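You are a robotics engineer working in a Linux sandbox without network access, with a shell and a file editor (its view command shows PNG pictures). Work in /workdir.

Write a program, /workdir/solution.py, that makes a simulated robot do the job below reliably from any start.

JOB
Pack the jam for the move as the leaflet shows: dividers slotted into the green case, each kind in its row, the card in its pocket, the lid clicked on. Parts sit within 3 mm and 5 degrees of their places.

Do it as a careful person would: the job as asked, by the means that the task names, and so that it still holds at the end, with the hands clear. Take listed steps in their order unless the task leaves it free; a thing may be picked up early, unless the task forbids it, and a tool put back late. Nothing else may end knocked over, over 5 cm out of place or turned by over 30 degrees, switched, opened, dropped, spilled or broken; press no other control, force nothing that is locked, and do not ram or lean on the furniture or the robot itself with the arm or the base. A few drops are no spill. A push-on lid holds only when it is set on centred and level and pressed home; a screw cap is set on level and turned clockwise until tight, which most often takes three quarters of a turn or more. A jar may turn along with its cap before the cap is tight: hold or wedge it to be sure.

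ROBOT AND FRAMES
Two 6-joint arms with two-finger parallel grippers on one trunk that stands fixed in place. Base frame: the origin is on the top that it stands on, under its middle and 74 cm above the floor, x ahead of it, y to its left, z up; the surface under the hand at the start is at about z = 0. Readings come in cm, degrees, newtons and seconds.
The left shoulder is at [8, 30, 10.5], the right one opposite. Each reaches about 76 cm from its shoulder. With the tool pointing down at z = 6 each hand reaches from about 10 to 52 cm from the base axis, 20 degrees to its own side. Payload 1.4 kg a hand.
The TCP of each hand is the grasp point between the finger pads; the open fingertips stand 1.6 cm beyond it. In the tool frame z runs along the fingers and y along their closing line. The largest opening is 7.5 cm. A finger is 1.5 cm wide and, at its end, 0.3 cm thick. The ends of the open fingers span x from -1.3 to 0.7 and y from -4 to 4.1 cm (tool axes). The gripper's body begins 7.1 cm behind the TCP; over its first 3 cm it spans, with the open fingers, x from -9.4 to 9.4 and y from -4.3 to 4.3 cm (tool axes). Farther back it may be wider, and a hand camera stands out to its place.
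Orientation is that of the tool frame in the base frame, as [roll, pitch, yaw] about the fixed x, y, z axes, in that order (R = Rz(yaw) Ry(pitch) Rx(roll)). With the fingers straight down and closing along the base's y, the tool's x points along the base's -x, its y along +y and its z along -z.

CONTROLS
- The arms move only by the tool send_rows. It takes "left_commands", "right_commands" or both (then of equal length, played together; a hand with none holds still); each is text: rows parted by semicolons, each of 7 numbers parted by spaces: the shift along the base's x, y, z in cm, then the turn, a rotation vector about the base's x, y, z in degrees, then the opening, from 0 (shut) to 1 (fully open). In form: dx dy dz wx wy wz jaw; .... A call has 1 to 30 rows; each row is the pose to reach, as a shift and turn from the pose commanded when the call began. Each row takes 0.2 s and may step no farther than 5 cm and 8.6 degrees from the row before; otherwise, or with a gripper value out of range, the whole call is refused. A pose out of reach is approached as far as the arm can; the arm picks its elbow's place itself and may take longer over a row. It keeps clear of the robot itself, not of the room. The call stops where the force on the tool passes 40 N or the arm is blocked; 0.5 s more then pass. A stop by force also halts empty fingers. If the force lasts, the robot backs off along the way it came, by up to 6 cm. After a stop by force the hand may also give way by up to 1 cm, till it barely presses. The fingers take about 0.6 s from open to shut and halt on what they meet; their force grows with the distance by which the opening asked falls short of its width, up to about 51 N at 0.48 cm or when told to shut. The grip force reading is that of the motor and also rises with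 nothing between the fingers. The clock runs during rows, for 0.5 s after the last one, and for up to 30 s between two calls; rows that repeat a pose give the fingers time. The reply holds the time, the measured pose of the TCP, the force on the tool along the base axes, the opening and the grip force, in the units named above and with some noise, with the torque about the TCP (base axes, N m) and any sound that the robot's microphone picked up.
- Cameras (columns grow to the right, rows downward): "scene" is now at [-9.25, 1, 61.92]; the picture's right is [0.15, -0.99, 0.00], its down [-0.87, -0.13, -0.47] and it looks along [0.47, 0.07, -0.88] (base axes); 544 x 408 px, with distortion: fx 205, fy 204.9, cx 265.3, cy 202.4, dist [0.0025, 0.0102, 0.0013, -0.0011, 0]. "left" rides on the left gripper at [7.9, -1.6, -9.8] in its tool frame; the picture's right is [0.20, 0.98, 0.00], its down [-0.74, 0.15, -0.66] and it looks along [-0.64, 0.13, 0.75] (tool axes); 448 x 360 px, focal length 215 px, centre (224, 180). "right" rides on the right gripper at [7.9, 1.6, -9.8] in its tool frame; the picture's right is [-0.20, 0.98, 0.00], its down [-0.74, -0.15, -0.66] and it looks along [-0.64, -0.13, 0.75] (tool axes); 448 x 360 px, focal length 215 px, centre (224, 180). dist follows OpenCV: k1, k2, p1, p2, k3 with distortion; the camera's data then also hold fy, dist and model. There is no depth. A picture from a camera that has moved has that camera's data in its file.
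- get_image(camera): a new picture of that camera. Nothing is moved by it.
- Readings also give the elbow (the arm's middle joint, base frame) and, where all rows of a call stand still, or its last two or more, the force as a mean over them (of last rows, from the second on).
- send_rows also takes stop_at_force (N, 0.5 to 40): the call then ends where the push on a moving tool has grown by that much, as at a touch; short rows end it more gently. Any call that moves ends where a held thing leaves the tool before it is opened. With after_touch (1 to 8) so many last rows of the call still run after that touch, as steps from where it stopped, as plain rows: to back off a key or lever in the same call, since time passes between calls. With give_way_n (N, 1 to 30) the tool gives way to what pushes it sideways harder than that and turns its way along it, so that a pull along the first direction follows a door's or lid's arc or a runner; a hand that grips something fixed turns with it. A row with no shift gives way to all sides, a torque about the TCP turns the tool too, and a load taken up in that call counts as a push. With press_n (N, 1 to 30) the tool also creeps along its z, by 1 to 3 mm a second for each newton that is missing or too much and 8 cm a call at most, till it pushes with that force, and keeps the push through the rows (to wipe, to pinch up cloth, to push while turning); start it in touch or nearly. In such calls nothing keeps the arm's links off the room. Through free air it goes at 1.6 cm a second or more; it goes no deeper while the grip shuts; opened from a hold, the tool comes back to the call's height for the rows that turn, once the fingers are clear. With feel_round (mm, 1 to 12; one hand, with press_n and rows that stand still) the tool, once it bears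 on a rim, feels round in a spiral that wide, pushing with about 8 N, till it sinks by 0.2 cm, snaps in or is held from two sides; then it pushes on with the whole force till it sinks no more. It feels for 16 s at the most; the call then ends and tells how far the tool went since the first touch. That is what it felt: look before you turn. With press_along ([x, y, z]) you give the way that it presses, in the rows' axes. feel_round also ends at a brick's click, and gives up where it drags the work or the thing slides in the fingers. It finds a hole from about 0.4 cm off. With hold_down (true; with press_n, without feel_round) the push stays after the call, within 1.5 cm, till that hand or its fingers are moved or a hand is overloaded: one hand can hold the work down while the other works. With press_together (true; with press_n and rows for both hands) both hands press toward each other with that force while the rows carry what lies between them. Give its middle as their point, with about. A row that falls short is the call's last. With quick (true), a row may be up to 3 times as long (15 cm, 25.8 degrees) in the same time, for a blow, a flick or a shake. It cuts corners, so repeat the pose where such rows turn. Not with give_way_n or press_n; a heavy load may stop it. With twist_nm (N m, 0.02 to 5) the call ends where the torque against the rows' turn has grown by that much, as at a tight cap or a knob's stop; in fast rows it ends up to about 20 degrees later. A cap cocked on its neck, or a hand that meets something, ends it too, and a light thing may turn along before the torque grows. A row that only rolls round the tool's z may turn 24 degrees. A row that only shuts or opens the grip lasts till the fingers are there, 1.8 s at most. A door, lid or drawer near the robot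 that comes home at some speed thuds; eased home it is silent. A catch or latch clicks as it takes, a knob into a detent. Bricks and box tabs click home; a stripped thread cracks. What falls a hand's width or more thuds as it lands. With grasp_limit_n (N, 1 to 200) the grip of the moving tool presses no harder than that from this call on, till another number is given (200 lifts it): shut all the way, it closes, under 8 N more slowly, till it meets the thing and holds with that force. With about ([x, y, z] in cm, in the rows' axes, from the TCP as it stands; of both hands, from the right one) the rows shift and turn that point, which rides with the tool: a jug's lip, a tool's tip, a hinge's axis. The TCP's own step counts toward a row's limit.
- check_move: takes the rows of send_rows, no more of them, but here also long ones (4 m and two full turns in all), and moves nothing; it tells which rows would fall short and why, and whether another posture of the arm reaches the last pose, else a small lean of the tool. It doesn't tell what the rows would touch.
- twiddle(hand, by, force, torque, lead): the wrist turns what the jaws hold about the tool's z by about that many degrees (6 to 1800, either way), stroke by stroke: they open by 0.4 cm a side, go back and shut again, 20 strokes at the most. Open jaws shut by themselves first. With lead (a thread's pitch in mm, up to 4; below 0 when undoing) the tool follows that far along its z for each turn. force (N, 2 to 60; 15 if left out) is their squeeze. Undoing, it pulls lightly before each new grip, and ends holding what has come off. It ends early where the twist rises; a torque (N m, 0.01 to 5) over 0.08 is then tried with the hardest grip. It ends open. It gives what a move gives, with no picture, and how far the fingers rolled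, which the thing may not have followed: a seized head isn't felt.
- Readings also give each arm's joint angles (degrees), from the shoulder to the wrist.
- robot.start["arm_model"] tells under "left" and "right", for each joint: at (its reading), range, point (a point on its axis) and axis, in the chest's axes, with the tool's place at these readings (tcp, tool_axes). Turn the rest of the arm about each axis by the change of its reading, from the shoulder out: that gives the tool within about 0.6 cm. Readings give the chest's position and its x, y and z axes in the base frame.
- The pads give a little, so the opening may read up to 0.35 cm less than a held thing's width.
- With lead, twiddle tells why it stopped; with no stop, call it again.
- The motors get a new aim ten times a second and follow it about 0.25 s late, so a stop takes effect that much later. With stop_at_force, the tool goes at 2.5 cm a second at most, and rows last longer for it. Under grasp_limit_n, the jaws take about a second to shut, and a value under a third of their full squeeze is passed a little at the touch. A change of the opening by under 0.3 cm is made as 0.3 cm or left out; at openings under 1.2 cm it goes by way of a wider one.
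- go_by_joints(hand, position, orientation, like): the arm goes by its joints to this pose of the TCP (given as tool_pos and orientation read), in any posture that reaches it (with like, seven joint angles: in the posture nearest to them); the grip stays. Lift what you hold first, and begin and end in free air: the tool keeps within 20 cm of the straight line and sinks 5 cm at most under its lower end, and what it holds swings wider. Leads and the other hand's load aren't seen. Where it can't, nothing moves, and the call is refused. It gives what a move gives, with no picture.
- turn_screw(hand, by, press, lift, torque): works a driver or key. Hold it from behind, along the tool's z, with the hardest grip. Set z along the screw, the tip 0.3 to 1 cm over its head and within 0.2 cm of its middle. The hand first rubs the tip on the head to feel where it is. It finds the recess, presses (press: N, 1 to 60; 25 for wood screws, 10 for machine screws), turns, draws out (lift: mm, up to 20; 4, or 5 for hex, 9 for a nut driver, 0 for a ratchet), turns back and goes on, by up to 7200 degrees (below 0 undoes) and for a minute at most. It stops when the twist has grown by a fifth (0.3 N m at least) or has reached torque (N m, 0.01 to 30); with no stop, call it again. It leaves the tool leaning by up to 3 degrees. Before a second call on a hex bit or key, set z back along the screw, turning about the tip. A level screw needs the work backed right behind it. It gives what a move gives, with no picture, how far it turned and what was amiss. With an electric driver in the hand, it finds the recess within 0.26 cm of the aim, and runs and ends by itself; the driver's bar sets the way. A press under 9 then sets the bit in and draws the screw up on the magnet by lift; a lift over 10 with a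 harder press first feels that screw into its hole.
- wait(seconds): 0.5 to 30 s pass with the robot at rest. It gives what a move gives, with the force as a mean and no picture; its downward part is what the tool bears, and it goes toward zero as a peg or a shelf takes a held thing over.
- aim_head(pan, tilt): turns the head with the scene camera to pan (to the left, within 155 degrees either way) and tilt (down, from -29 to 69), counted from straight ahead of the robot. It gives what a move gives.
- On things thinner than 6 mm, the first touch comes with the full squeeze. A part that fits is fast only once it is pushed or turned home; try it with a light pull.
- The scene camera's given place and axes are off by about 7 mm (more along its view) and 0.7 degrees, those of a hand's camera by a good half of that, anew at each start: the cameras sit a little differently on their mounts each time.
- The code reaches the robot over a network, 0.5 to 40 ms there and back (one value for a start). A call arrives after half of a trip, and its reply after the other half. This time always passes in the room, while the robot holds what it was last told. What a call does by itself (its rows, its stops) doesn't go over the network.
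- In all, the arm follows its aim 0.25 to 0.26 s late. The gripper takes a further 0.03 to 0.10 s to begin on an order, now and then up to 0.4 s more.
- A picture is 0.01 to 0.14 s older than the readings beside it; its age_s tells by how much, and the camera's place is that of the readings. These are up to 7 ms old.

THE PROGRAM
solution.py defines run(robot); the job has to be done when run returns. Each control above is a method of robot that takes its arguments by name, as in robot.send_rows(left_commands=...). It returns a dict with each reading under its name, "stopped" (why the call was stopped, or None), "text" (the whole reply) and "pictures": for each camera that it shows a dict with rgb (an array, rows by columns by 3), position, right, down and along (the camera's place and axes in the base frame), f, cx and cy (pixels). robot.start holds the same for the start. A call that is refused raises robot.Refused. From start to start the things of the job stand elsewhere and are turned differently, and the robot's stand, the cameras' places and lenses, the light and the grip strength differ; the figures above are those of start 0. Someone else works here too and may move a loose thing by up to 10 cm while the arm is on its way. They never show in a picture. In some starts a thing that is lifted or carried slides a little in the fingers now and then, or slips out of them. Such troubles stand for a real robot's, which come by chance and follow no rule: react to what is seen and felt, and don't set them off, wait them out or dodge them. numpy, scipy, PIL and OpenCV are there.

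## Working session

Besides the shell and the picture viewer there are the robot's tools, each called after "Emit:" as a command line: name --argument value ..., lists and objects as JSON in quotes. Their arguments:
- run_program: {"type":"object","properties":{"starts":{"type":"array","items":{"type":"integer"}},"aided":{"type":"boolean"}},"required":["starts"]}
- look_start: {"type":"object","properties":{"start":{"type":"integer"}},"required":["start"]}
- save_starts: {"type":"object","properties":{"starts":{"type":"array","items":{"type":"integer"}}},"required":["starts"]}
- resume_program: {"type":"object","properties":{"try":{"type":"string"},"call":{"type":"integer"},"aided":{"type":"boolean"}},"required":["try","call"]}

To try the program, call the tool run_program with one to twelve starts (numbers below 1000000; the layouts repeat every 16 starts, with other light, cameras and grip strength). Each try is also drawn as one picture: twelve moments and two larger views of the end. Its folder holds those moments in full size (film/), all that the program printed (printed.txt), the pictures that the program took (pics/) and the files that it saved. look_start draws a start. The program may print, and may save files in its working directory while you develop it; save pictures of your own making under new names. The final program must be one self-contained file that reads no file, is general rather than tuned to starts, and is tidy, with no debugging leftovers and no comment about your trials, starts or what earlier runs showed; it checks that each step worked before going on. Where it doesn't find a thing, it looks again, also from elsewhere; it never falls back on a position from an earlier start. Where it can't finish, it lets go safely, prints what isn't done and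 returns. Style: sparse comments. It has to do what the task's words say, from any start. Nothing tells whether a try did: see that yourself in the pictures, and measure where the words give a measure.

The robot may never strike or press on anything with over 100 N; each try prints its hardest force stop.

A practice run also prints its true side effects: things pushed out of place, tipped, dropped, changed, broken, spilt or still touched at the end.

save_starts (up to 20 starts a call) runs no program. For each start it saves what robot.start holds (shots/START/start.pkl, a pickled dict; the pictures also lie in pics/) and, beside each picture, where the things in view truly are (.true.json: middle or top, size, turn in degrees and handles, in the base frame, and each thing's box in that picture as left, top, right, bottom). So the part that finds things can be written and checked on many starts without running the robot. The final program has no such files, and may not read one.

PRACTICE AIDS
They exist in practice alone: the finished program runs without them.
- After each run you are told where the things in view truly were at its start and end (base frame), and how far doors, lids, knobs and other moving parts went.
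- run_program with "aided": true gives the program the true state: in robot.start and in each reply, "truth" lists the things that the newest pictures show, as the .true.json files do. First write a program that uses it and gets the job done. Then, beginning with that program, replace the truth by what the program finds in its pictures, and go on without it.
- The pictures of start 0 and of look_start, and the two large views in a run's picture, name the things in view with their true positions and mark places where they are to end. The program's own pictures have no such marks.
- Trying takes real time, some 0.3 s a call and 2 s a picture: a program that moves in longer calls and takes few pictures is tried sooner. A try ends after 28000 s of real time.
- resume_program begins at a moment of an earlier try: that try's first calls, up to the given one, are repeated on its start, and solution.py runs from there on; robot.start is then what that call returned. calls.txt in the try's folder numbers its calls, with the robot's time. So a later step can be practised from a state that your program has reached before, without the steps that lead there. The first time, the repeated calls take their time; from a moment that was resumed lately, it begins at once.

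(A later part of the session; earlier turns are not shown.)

```bash
cd /workdir && sed -n 260,700p src/job.py
```

```text
        turns = Rotation.from_quat(np.random.default_rng(0).normal(size=(2500, 4))).as_matrix()
        T = pose(turns[:, None], spots).reshape(-1, 4, 4) @ pose(p=-thing.middle)
        offers = giver.solve(T[:, None] @ inv(thing.local) @ way)
        effort = giver.strain(offers).max(1) + 8 / np.maximum(giver.chain.margin(offers).min(1), 1)
        best = np.argsort(effort)[:600]
        (given, radii), plans = giver.hand(giver.width + 1.5), []
        for grips in GRIPS[thing.name]:
            tools, (hand, more) = grips.at(thing.local), taker.hand(grips.opening + 1)
            apart = np.min([(norm(apply(tools @ back, hand)[..., None, :] - given) - more[:, None] - radii)
                            .min((-1, -2)) for back in way], 0)
            onward = 10 * (not grips.usual) + grips.cost + np.where(apart > 1.3, 3 / np.abs(apart), np.inf)
            if grips.usual and thing in self.plates:
                onward += np.min([self.rate_put(taker, thing, site) for site in sites], 0)
            q = taker.solve(grips.at(T[best]))
            cost = effort[best, None, None] + onward + taker.strain(q) + 20 / np.maximum(taker.chain.margin(q), 1)
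            cost += taker.misgiving(grips.at(T[best]))
            plans += [(cost.flat[i], grips) + np.unravel_index(i, cost.shape) for i in np.argsort(cost, None)[:150]]
        for cost, grips, i, turn, grip in sorted(plans, key=lambda plan: plan[0]):
            offer, q = offers[best[i], 0], taker.solve(grips.at(T[best[i]])[turn, grip] @ way)
            with self.supposing({giver: offer, taker: taker.parking()}):
                free = (giver.clearance(offer, None, [thing], giver.load()) > 2.5
                        and taker.clearance(q, grips.opening + 1, [thing]).min() > 0)
            if free and np.isfinite(cost) and taker.chain.margin(q).min() > 5:
                return offer, grips, turn, grip
        raise Trouble('the %s cannot be handed over' % thing.name)

    # Looking

    def sight(self, pic, thing, span=0.0):
        """Corrects the place of a thing on the table, and the arm's errors, from a hand's picture."""
        start = self.search(pic, thing, thing.T, span, 0.3, range(-6, 7, 3))[1] if span else None
        fit, accept = self.measure(pic, thing, start=start)
        good = fit.share > (0.35 if self.veiled else 0.45) and fit.count > 15
        if good:
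            accept()
        return fit.share * good

    def shifted(self, pic, thing, share):
        """Whether a thing fits better some way off: a long one that is shifted along itself half fits anywhere."""
        spot = self.search(pic, thing, thing.T, 10.2, 0.6, range(-15, 16, 5))[1]
        spot = self.search(pic, thing, spot, 0.9, 0.3, range(-4, 5, 2))[1]
        step = gap(np.eye(4), inv(thing.T) @ spot)
        fit = self.refit(pic, thing, np.zeros(3), (0.3, 0.3, 0.1, 0.3, 0.3, 1.5), guess=step)[0]
        return norm((step + fit.x)[:2]) > 0.7 and fit.share > share + 0.05

    def case_lifted(self, pic):
        shares = [self.refit(pic, self.case, np.zeros(3), (0.5, 0.5, 0.4, 2, 2, 2), (20, 12, 6, 3, 2, 2),
                             np.r_[0, 0, z, 0, 0, 0])[0].share for z in np.arange(0, 6.1, 1.5)]
        return max(shares) > shares[0] + 0.25

    def follow_up(self, arm, thing, span=0.0):
        """Looks at a thing that may have been shifted a little; returns the picture."""
        pic = clear = arm.look()
        if self.veiled:
            clear = pic.unveiled(apply(inv(pic.T) @ self.lid.T, self.lid.skin))
        self.belief.loosen(thing.slot, (0.03, 0.03, 0.1))
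        share = self.sight(clear, thing, span)
        if not share:
            self.belief.loosen(thing.slot, (1, 1, 3))
            share = self.sight(clear, thing, 2.4)
        if not share or share < 0.75 and thing not in self.jars and self.shifted(clear, thing, share):
            raise Lost(thing)
        pic.T = clear.T
        return pic

    def check_load(self, arm, pic, first=False, doubt=False):
        """Makes sure of the thing in the hand, and notices where it has slid in the fingers."""
        thing, point, pic.T = arm.held, apply(inv(arm.held.local), PAD), arm.T @ arm.mount
        near, local = self.refit(pic, thing, point, (0.15, 0.03, 0.1, 0.15, 0.4, 0.15))
        if near.share < (0.93 if doubt else 0.65):
            guesses = list(itertools.product((-0.6, 0, 0.6), (0, -0.6), range(-21, 22, 7)))
            if thing in self.plates:
                guesses += itertools.product(np.arange(-3, 3.1, 0.75), (-0.6, 0.6), (-7, 0, 7))
            fits = [self.refit(pic, thing, point, (0.3, 0.03, 0.3, 0.15, 2.5, 0.15), guess=np.array([x, 0, z, 0, a, 0]))
                    for x, z, a in guesses]
            scale = max(np.median([fit.sought for fit, _ in fits]), 10)

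            def merit(fit, slid):
                pad = apply(inv(slid), PAD)
                if min(distance(pad, np.eye(4), block) for block in thing.bulk) > 0.4:
                    return -np.inf
                slip = 0.02 * norm(pad - point) + 0.008 * tilt(inv(thing.local) @ slid)
                return (1.7 * fit.count - 0.7 * fit.sought) / scale - slip

            wide, slid = max(fits, key=lambda fit: merit(*fit))
            if wide.share > 0.65 and merit(wide, slid) > merit(near, local) + (0.12 if doubt else 0.2):
                thing.local = slid
                return
        if near.share > 0.6 and norm(near.x[:3]) > 0.15 or near.share > 0.3 and first:
            thing.local = local

    def pinpoint(self, pic, thing, spread, otherwise=None):
        """The pose on its carrier that a thing has in a picture; if it is not seen well, the one it had."""
        guesses = np.vstack([np.zeros(6), np.eye(3, 6), -np.eye(3, 6)]) * spread
        reaches = (16, 8, 4, 2, 2) if spread > 0.6 else (8, 4, 2, 2)
        fit, local = max((self.refit(pic, thing, thing.middle, np.repeat([0.6, 3], 3) * spread, reaches, guess)
                          for guess in guesses), key=lambda fit: fit[0].share)
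        if fit.share > 0.4 and fit.count > 12:
            return local
        if otherwise is None:
            return thing.local
        thing.local = otherwise
        return self.pinpoint(pic, thing, 0.7)

    def locate(self, thing, scene):
        """Looks for a missing thing from several sides: where it was last, then where its colour shows."""
        for spot in [thing.xy] * thing.seen + list(self.seeds(self.without_known(scene), thing.shapes[0].key, 3, 3)):
            views = []
            for _ in range(3):
                views = self.look_over(spot) or views
                stray = Stray(self, thing, spot, views + scene[:3])
                T, carrier, merit = stray.search(self.seats(thing))
                last, spot = spot, apply(T, thing.middle)[:2]
                if merit < 0.1 or norm(spot - last) < 7:
                    break
            if merit > 0.23 and views:
                break
        else:
            return
        thing.seen = True
        if not carrier:
            return thing.stand(T, (0.5, 0.5, 3))
        thing.ride(carrier, inv(carrier.T) @ T)
        if carrier is Table and thing in self.plates:
            thing.local = T @ stray.right_way_up([(pic, self.pinpoint(pic, thing, 0.5)) for pic in views])

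    def seats(self, thing):
        """The free slots and cells that a thing can fall into, as (carrier, pose on it)."""
        seats = [(self.case, site.local) for things, sites in self.steps() for site in sites
                 if things[0].bulk == thing.bulk and thing is not self.lid]
        if thing in self.plates and self.rack.known:
            seats += [(self.rack, shift(x, y, RACK_FLOOR)) for y in range(-6, 7, 3) for x in np.arange(-3, 3.1, 0.3)]
        return [(carrier, local) for carrier, local in seats if carrier.known and not any(
            other.carrier is carrier and norm((other.local - local)[int(carrier is self.rack):2, 3]) < 1
            for other in self.things)]

    def onlooker(self, spot):
        arm = min(self.arms, key=lambda arm: abs(norm(spot - arm.chain.base[:2]) - 28))
        self.make_way(arm)
        return arm

    def look_over(self, spot):
        arm, views = self.onlooker(spot), []
        for wish in self.VIEWS_OF_STRAYS:
            with contextlib.suppress(Trouble):
                arm.travel(self.view(arm, spot, *wish))
                views.append(arm.look())
                if self.case.known and norm(self.case.xy - spot) < 25:
                    self.sight(views[-1], self.case)
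                self.mask_arms(views[-1])
        return views

    def misfit(self, arm, thing, site, pic=None):
        """How a thing that stands in its seat is off, and how well it is seen there."""
        pic = pic or self.follow_up(arm, self.case)
        carrier, local = thing.carrier, thing.local
        thing.ride(self.case, site.local)
        sigma, starts = (0.1, 0.1, 0.2, 1.5, 1, 0.5), [((12, 6, 3, 2, 2), np.zeros(6))]
        if thing in self.jars:
            sigma = (0.3, 0.3, 0.001, 0.1, 0.1, 0.1)
            starts += [((3, 3, 2, 2), np.r_[xy, 0, 0, 0, 0]) for xy in itertools.product((-0.25, 0, 0.25), repeat=2)]
        fits = [(self.refit(pic, thing, np.zeros(3), sigma, *start)[0], start[1]) for start in starts]
        thing.ride(carrier, local)
        return max(((guess + fit.x, fit.share) for fit, guess in fits), key=lambda found: found[1])

    # Taking and setting down

    def make_way(self, arm):
        for other in self.arms:
            if other is not arm:
                other.park()

    def hover(self, arm, T, pivot):
        q, lean = arm.solve_leaning(T, pivot, 3)
        if np.isinf(lean):
            raise Trouble('the %s arm cannot reach' % arm.name)
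        arm.travel(q)

    def draw_out(self, arm):
        """Lifts a load that is in the case clear of it; if the case comes along, sets both back and lets go."""
        thing, start, pivot = arm.held, arm.T, arm.held.local[:3, 3]
        if not self.case.known or thing.bottom > RIM - 0.7 or norm(thing.xy - self.case.xy) > 11:
            return
        arm.line(shift(z=RIM + 0.5 - thing.bottom) @ start, pivot, 1.0)
        if thing in self.plates and self.case_lifted(arm.look()):
            arm.line(start, pivot, 0.5)
            arm.drop()
            self.rise(arm, 10.0)
            raise Lost(thing, 'sticks in the case')

    def rise(self, arm, height):
        """Straight up until the pads, or the load's foot, are at a height."""
        if arm.held:
            self.draw_out(arm)
        pivot, low = (arm.held.local[:3, 3], arm.held.bottom) if arm.held else (PAD, apply(arm.T, PAD)[2])
        if low < height:
            arm.line(shift(z=height - low) @ arm.T, pivot)

    def approach(self, arm, thing, turn, grip):
        grips, base = usual(thing), thing.carrier or thing
        self.make_way(arm)
        arm.open_to(self.opening(thing))
        tool = thing.T @ grips.turns[turn] @ grips.tool[grip]
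        self.hover(arm, shift(z=max(4.0, 10.3 - tool[2, 3])) @ tool, PAD)
        pic = self.follow_up(arm, base, 2.4)
        for jar in self.jars:
            if jar is not thing and jar.known and not jar.carrier and norm(jar.xy - thing.xy) < 13:
                self.sight(pic, jar, 1.2)

    def take(self, arm, thing, turn, grip):
        grips, base = usual(thing), thing.carrier or thing

        def tool(z=0.0):
            return shift(z=z) @ thing.T @ grips.turns[turn] @ grips.tool[grip]

        arm.line(tool(2.3), PAD)
        self.follow_up(arm, base)
        arm.settle(tool(2.3), PAD, 0.25, 2)
        arm.line(tool(), PAD, 1.0)
        self.follow_up(arm, base)
        if arm.settle(tool(), PAD, 0.15, 2) > 0.6:
            arm.failures.append(tool())
            raise Trouble('the fingers do not get down to the %s' % thing.name)
        self.grasp(arm, thing, thing.T @ grips.turns[turn], grips)
        thing.ready = True
        self.rise(arm, 8.0)
        self.check_load(arm, arm.look(), True)

    def grasp(self, arm, thing, T, grips, grip=0):
        """Shuts the fingers on a thing at pose T; the pads centre it and square it up."""
        pads, opening = inv(arm.T) @ T @ grips.pads[grip], arm.width
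        arm.open_to(0, grips.squeeze)
        if abs(arm.width - grips.width) > 0.6 or arm.width < 0.08:
            arm.open_to(opening)
            raise Trouble('the fingers miss the %s' % thing.name) if thing.carrier in self.arms else Lost(thing)
        pitch = np.degrees(np.arctan2(pads[0, 2], pads[2, 2]))
        thing.ride(arm, pose(spin(1, pitch), pads[:3, 3] * [1, 0, 1]) @ inv(grips.pads[grip]))
        arm.held, arm.held_width, arm.lift = thing, arm.width, WEIGHTS[thing.name]

    def seize(self, arm, thing, grips, turn, grip):
        """Closes in on a thing that lies askew or in the other hand, along the fingers."""
        def tool(back):
            return thing.T @ grips.turns[turn] @ grips.tool[grip] @ shift(z=-back)

        arm.open_to(grips.opening + (thing.carrier in self.arms))
        self.hover(arm, tool(7), PAD)
        first = thing.local
        try:
            for spread, back in ((1.0, 5), (0.5, 3.5), (0.3, 1.3), (0.15, 1.3)):
                thing.local = self.pinpoint(arm.look(), thing, spread, first if spread == 0.5 else None)
                if arm.settle(tool(back), PAD, 0.2, 2) > (0.8 if spread < 0.2 else 1.2):
                    raise Trouble('the fingers do not get to the %s' % thing.name)
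            arm.line(tool(-0.3 if grips.sink and apply(thing.T, thing.middle)[2] < 1 else 0), PAD, 0.5)
            self.grasp(arm, thing, thing.T @ grips.turns[turn], grips, grip)
        except Trouble:
            arm.failures.append(tool(0))
            arm.line(arm.T @ shift(z=-5), PAD, 1.0)
            raise
        thing.ready = grips.usual and thing not in self.jars

    def rescue(self, thing):
        cost, arm, grips, turn, grip = self.plan_rescue(thing, thing.T)
        if np.isinf(cost):
            return self.shove(thing)
        self.make_way(arm)
        self.seize(arm, thing, grips, turn, grip)
        arm.line(shift(z=1.8) @ arm.T, PAD, 0.5)
        self.rise(arm, 8.0)
        if grips.usual:
            self.check_load(arm, arm.look(), True)

    def shove(self, thing):
        arm, tool, move = self.plan_shove(thing)
        self.make_way(arm)
        arm.open_to(0)
        self.hover(arm, shift(z=7) @ tool, PAD)
        for spread, height in ((1.0, 4), (0.5, 1)):
            before, thing.local = apply(thing.T, thing.middle), self.pinpoint(arm.look(), thing, spread)
            tool = pose(p=apply(thing.T, thing.middle) - before) @ tool
            arm.settle(shift(z=height) @ tool, TIP, 0.3, 1)
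        arm.lift = 0.0 if thing in self.jars else -4.0
        try:
            for T in (tool, move @ tool):
                arm.line(shift(z=-0.2) @ T, TIP, 0.6)
        finally:
            arm.lift, thing.local = 0.0, move @ thing.local
            thing.lose()
        self.look_around()

    def hand_over(self, giver, sites):
        taker, thing = next(arm for arm in self.arms if arm is not giver), giver.held
        offer, grips, turn, grip = self.plan_handover(giver, taker, sites)
        taker.park()
        giver.travel(offer)
        self.seize(taker, thing, grips, turn, grip)
        giver.held, giver.lift = None, 0.0
        giver.open_to(giver.width + 1.5)
        giver.line(giver.T @ shift(z=-7), PAD, 1.0)
        giver.park()

    def put(self, arm, site):
        thing = arm.held
        cost = self.rate_put(arm, thing, site, True)
        if np.isinf(cost.min()):
            raise Trouble('the %s cannot be set down as it is held' % thing.name)
        turn = usual(thing).turns[cost.argmin()]

        def at(z, aside=(0, 0), cant=0):
            """The tool's pose and pivot that hold the thing's foot, or its lower corner, at height z over the site."""
            corner = shift(np.sign(cant) * thing.bulk[0][0])
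            T = shift(z=z - site.seat) @ site.T @ shift(*aside) @ corner @ pose(spin(1, cant)) @ inv(corner)
            return T @ turn @ inv(thing.local), thing.local[:3, 3]

        self.make_way(arm)
        self.hover(arm, *at(max(site.clear + 1, 8)))
        if site.carrier:
            self.insert(arm, site, at)
        if thing is self.lid and site.carrier:
            self.press_lid(arm)
        else:
            self.set_down(arm, site, at)
        self.let_go(arm, site)
        for _ in range(3 if thing in self.jars and site.carrier else 0):
            off, share = self.misfit(arm, thing, site)
            if share < 0.6 or norm(off[:2]) < 0.15:
                break
            self.grasp(arm, thing, site.T @ twist(off) @ turn, usual(thing))
            self.set_down(arm, site, at)
            self.let_go(arm, site)
        self.rise(arm, max(10.0, apply(arm.T, PAD)[2] + 3))
        if site.carrier:
            self.check_seat(arm, thing, site)

    def insert(self, arm, site, at):
        """Lines the load up over its seat and feels it in, a little aside where it catches.

        Into a tight mouth it goes corner first; then it is drawn against that end and set straight.
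        """
        thing, z, cants = arm.held, max(site.entry - 1.2, site.seat + 0.2), np.array([0, 1, -1]) * site.cant
        tools = np.array([at(z, cant=cant)[0] for cant in cants])
        cant = cants[(self.rate(arm, tools, 2, 4, arm.width, [thing, self.case]) + [20, 0, 0]).argmin()]
        ahead = np.array([np.sign(cant), 0])

        def look(doubt=False):
            self.check_load(arm, self.follow_up(arm, self.case), doubt and thing in self.plates, doubt)

        look(thing in self.plates)
        arm.settle(*at(site.clear + 0.8), 0.4, 2)
        for attempt, aside in enumerate(site.lead + self.ASIDES):
            mouth = aside - 0.5 * ahead
            arm.line(*at(site.entry + 0.6, mouth, cant), 1.0)
            for doubt in (attempt > 0, False):
                look(doubt)
                arm.settle(*at(site.entry + 0.6, mouth, cant), 0.06 if thing in self.plates else 0.1)
            if arm.line(*at(z, mouth, cant), 0.5):
                break
            if thing.bottom > (z + site.entry) / 2:
                continue
            if cant:
                arm.line(*at(z, aside + 0.1 * ahead, cant), 0.5)
                arm.line(*at(z, 0.25 * ahead), 0.5)
            if thing is not self.lid:
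                arm.line(*at(site.seat + 0.4), 1.0)
            if thing.T[2, 3] < site.seat + 1.1:
                return look()
            self.draw_out(arm)
        thing.ready = False
        raise Trouble('the %s does not go in' % thing.name)

    def set_down(self, arm, site, at):
        """Lowers the load onto its seat; a jar is set down again until it stands in the middle."""
        thing, aside = arm.held, np.zeros(2)
        centred = thing in self.jars and site.carrier
        for _ in range(4):
            arm.lift = WEIGHTS[thing.name]
            arm.line(*at(site.seat + 0.4, aside), 1.0)
            within = 0.08 if centred else 0.3
            if thing.bottom > site.seat + 1.3 or arm.settle(*at(site.seat + 0.3, aside), within, 2) > 1:
                raise Trouble('something is in the way of the %s' % thing.name)
            arm.lift = 0.0
            arm.line(*at(site.seat - 0.2, aside), 0.5)
            off, share = self.misfit(arm, thing, site) if centred else (None, 0)
            if share < 0.6 or norm(off[:2]) < 0.11:
                return
            aside = np.clip(aside - 0.7 * off[:2], -0.5, 0.5)

    def let_go(self, arm, site):
        thing, arm.held, arm.lift = arm.held, None, 0.0
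        arm.open_to(release(usual(thing).width))
        if site.carrier:
            thing.ride(site.carrier, site.local)
        else:
            thing.stand(site.T, (0.3, 0.3, 1))

    def check_seat(self, arm, thing, site):
        """Counts a site as filled once its thing is seen there; one that is off is set again."""
        def amiss(off):
            most = np.inf if thing is self.lid else 0.2 if thing in self.jars else 0.3
            return norm(apply(twist(off), thing.middle) - thing.middle) > most

        off, share = self.misfit(arm, thing, site)
        for wish in self.VIEWS[:3]:
            if share < 0.6 or thing in self.plates and amiss(off):
                arm.travel(self.view(arm, self.case.xy, *wish))
                off, share = max((off, share), self.misfit(arm, thing, site),
                                 key=lambda found: found[1] - 0.25 * amiss(found[0]) * (thing in self.plates))
        if share < 0.4:
            raise Lost(thing, 'is not seen in its place')
        site.tries += 1
        if not amiss(off) or site.tries > 2:
            site.thing = thing
        thing.ride(site.carrier, site.local if site.thing and thing in self.plates else site.local @ twist(off))

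    def review(self, sites):
        """Looks over the packed jars from several sides, and reopens the site of any that has been nudged."""
        offs = {site: [] for site in sites if site.thing in self.jars}
        for wish in self.VIEWS:
            with contextlib.suppress(Trouble):
                arm = self.onlooker(self.case.xy)
                arm.travel(self.view(arm, self.case.xy, *wish))
                pic = self.follow_up(arm, self.case)
                for site in offs:
                    off, share = self.misfit(arm, site.thing, site, pic)
                    offs[site] += [off] * bool(share > 0.6)
        for site in offs:
            off = np.median(offs[site] or [np.zeros(6)], 0)
            if norm(off[:2]) > 0.2:
                site.thing.ride(self.case, site.local @ twist(off))
                site.thing = None

    def press_lid(self, arm):
        """Presses harder and harder until the lid snaps on, then tries it with a light pull."""
        self.heard, force = '', 0.0
        arm.lift, arm.bias = 0.0, np.zeros(6)
        rest = np.tile(arm.solve(shift(z=LID_SEAT + 0.1 - self.lid.T[2, 3]) @ arm.T), (5, 1))
        while force < 40 and 'snap' not in self.heard:
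            if arm.send(rest, -np.linspace(force, force + 4, 5)):
                force = 0.0
                break
            force += 4
        arm.send(rest, np.linspace(-force, 0, 5))
```

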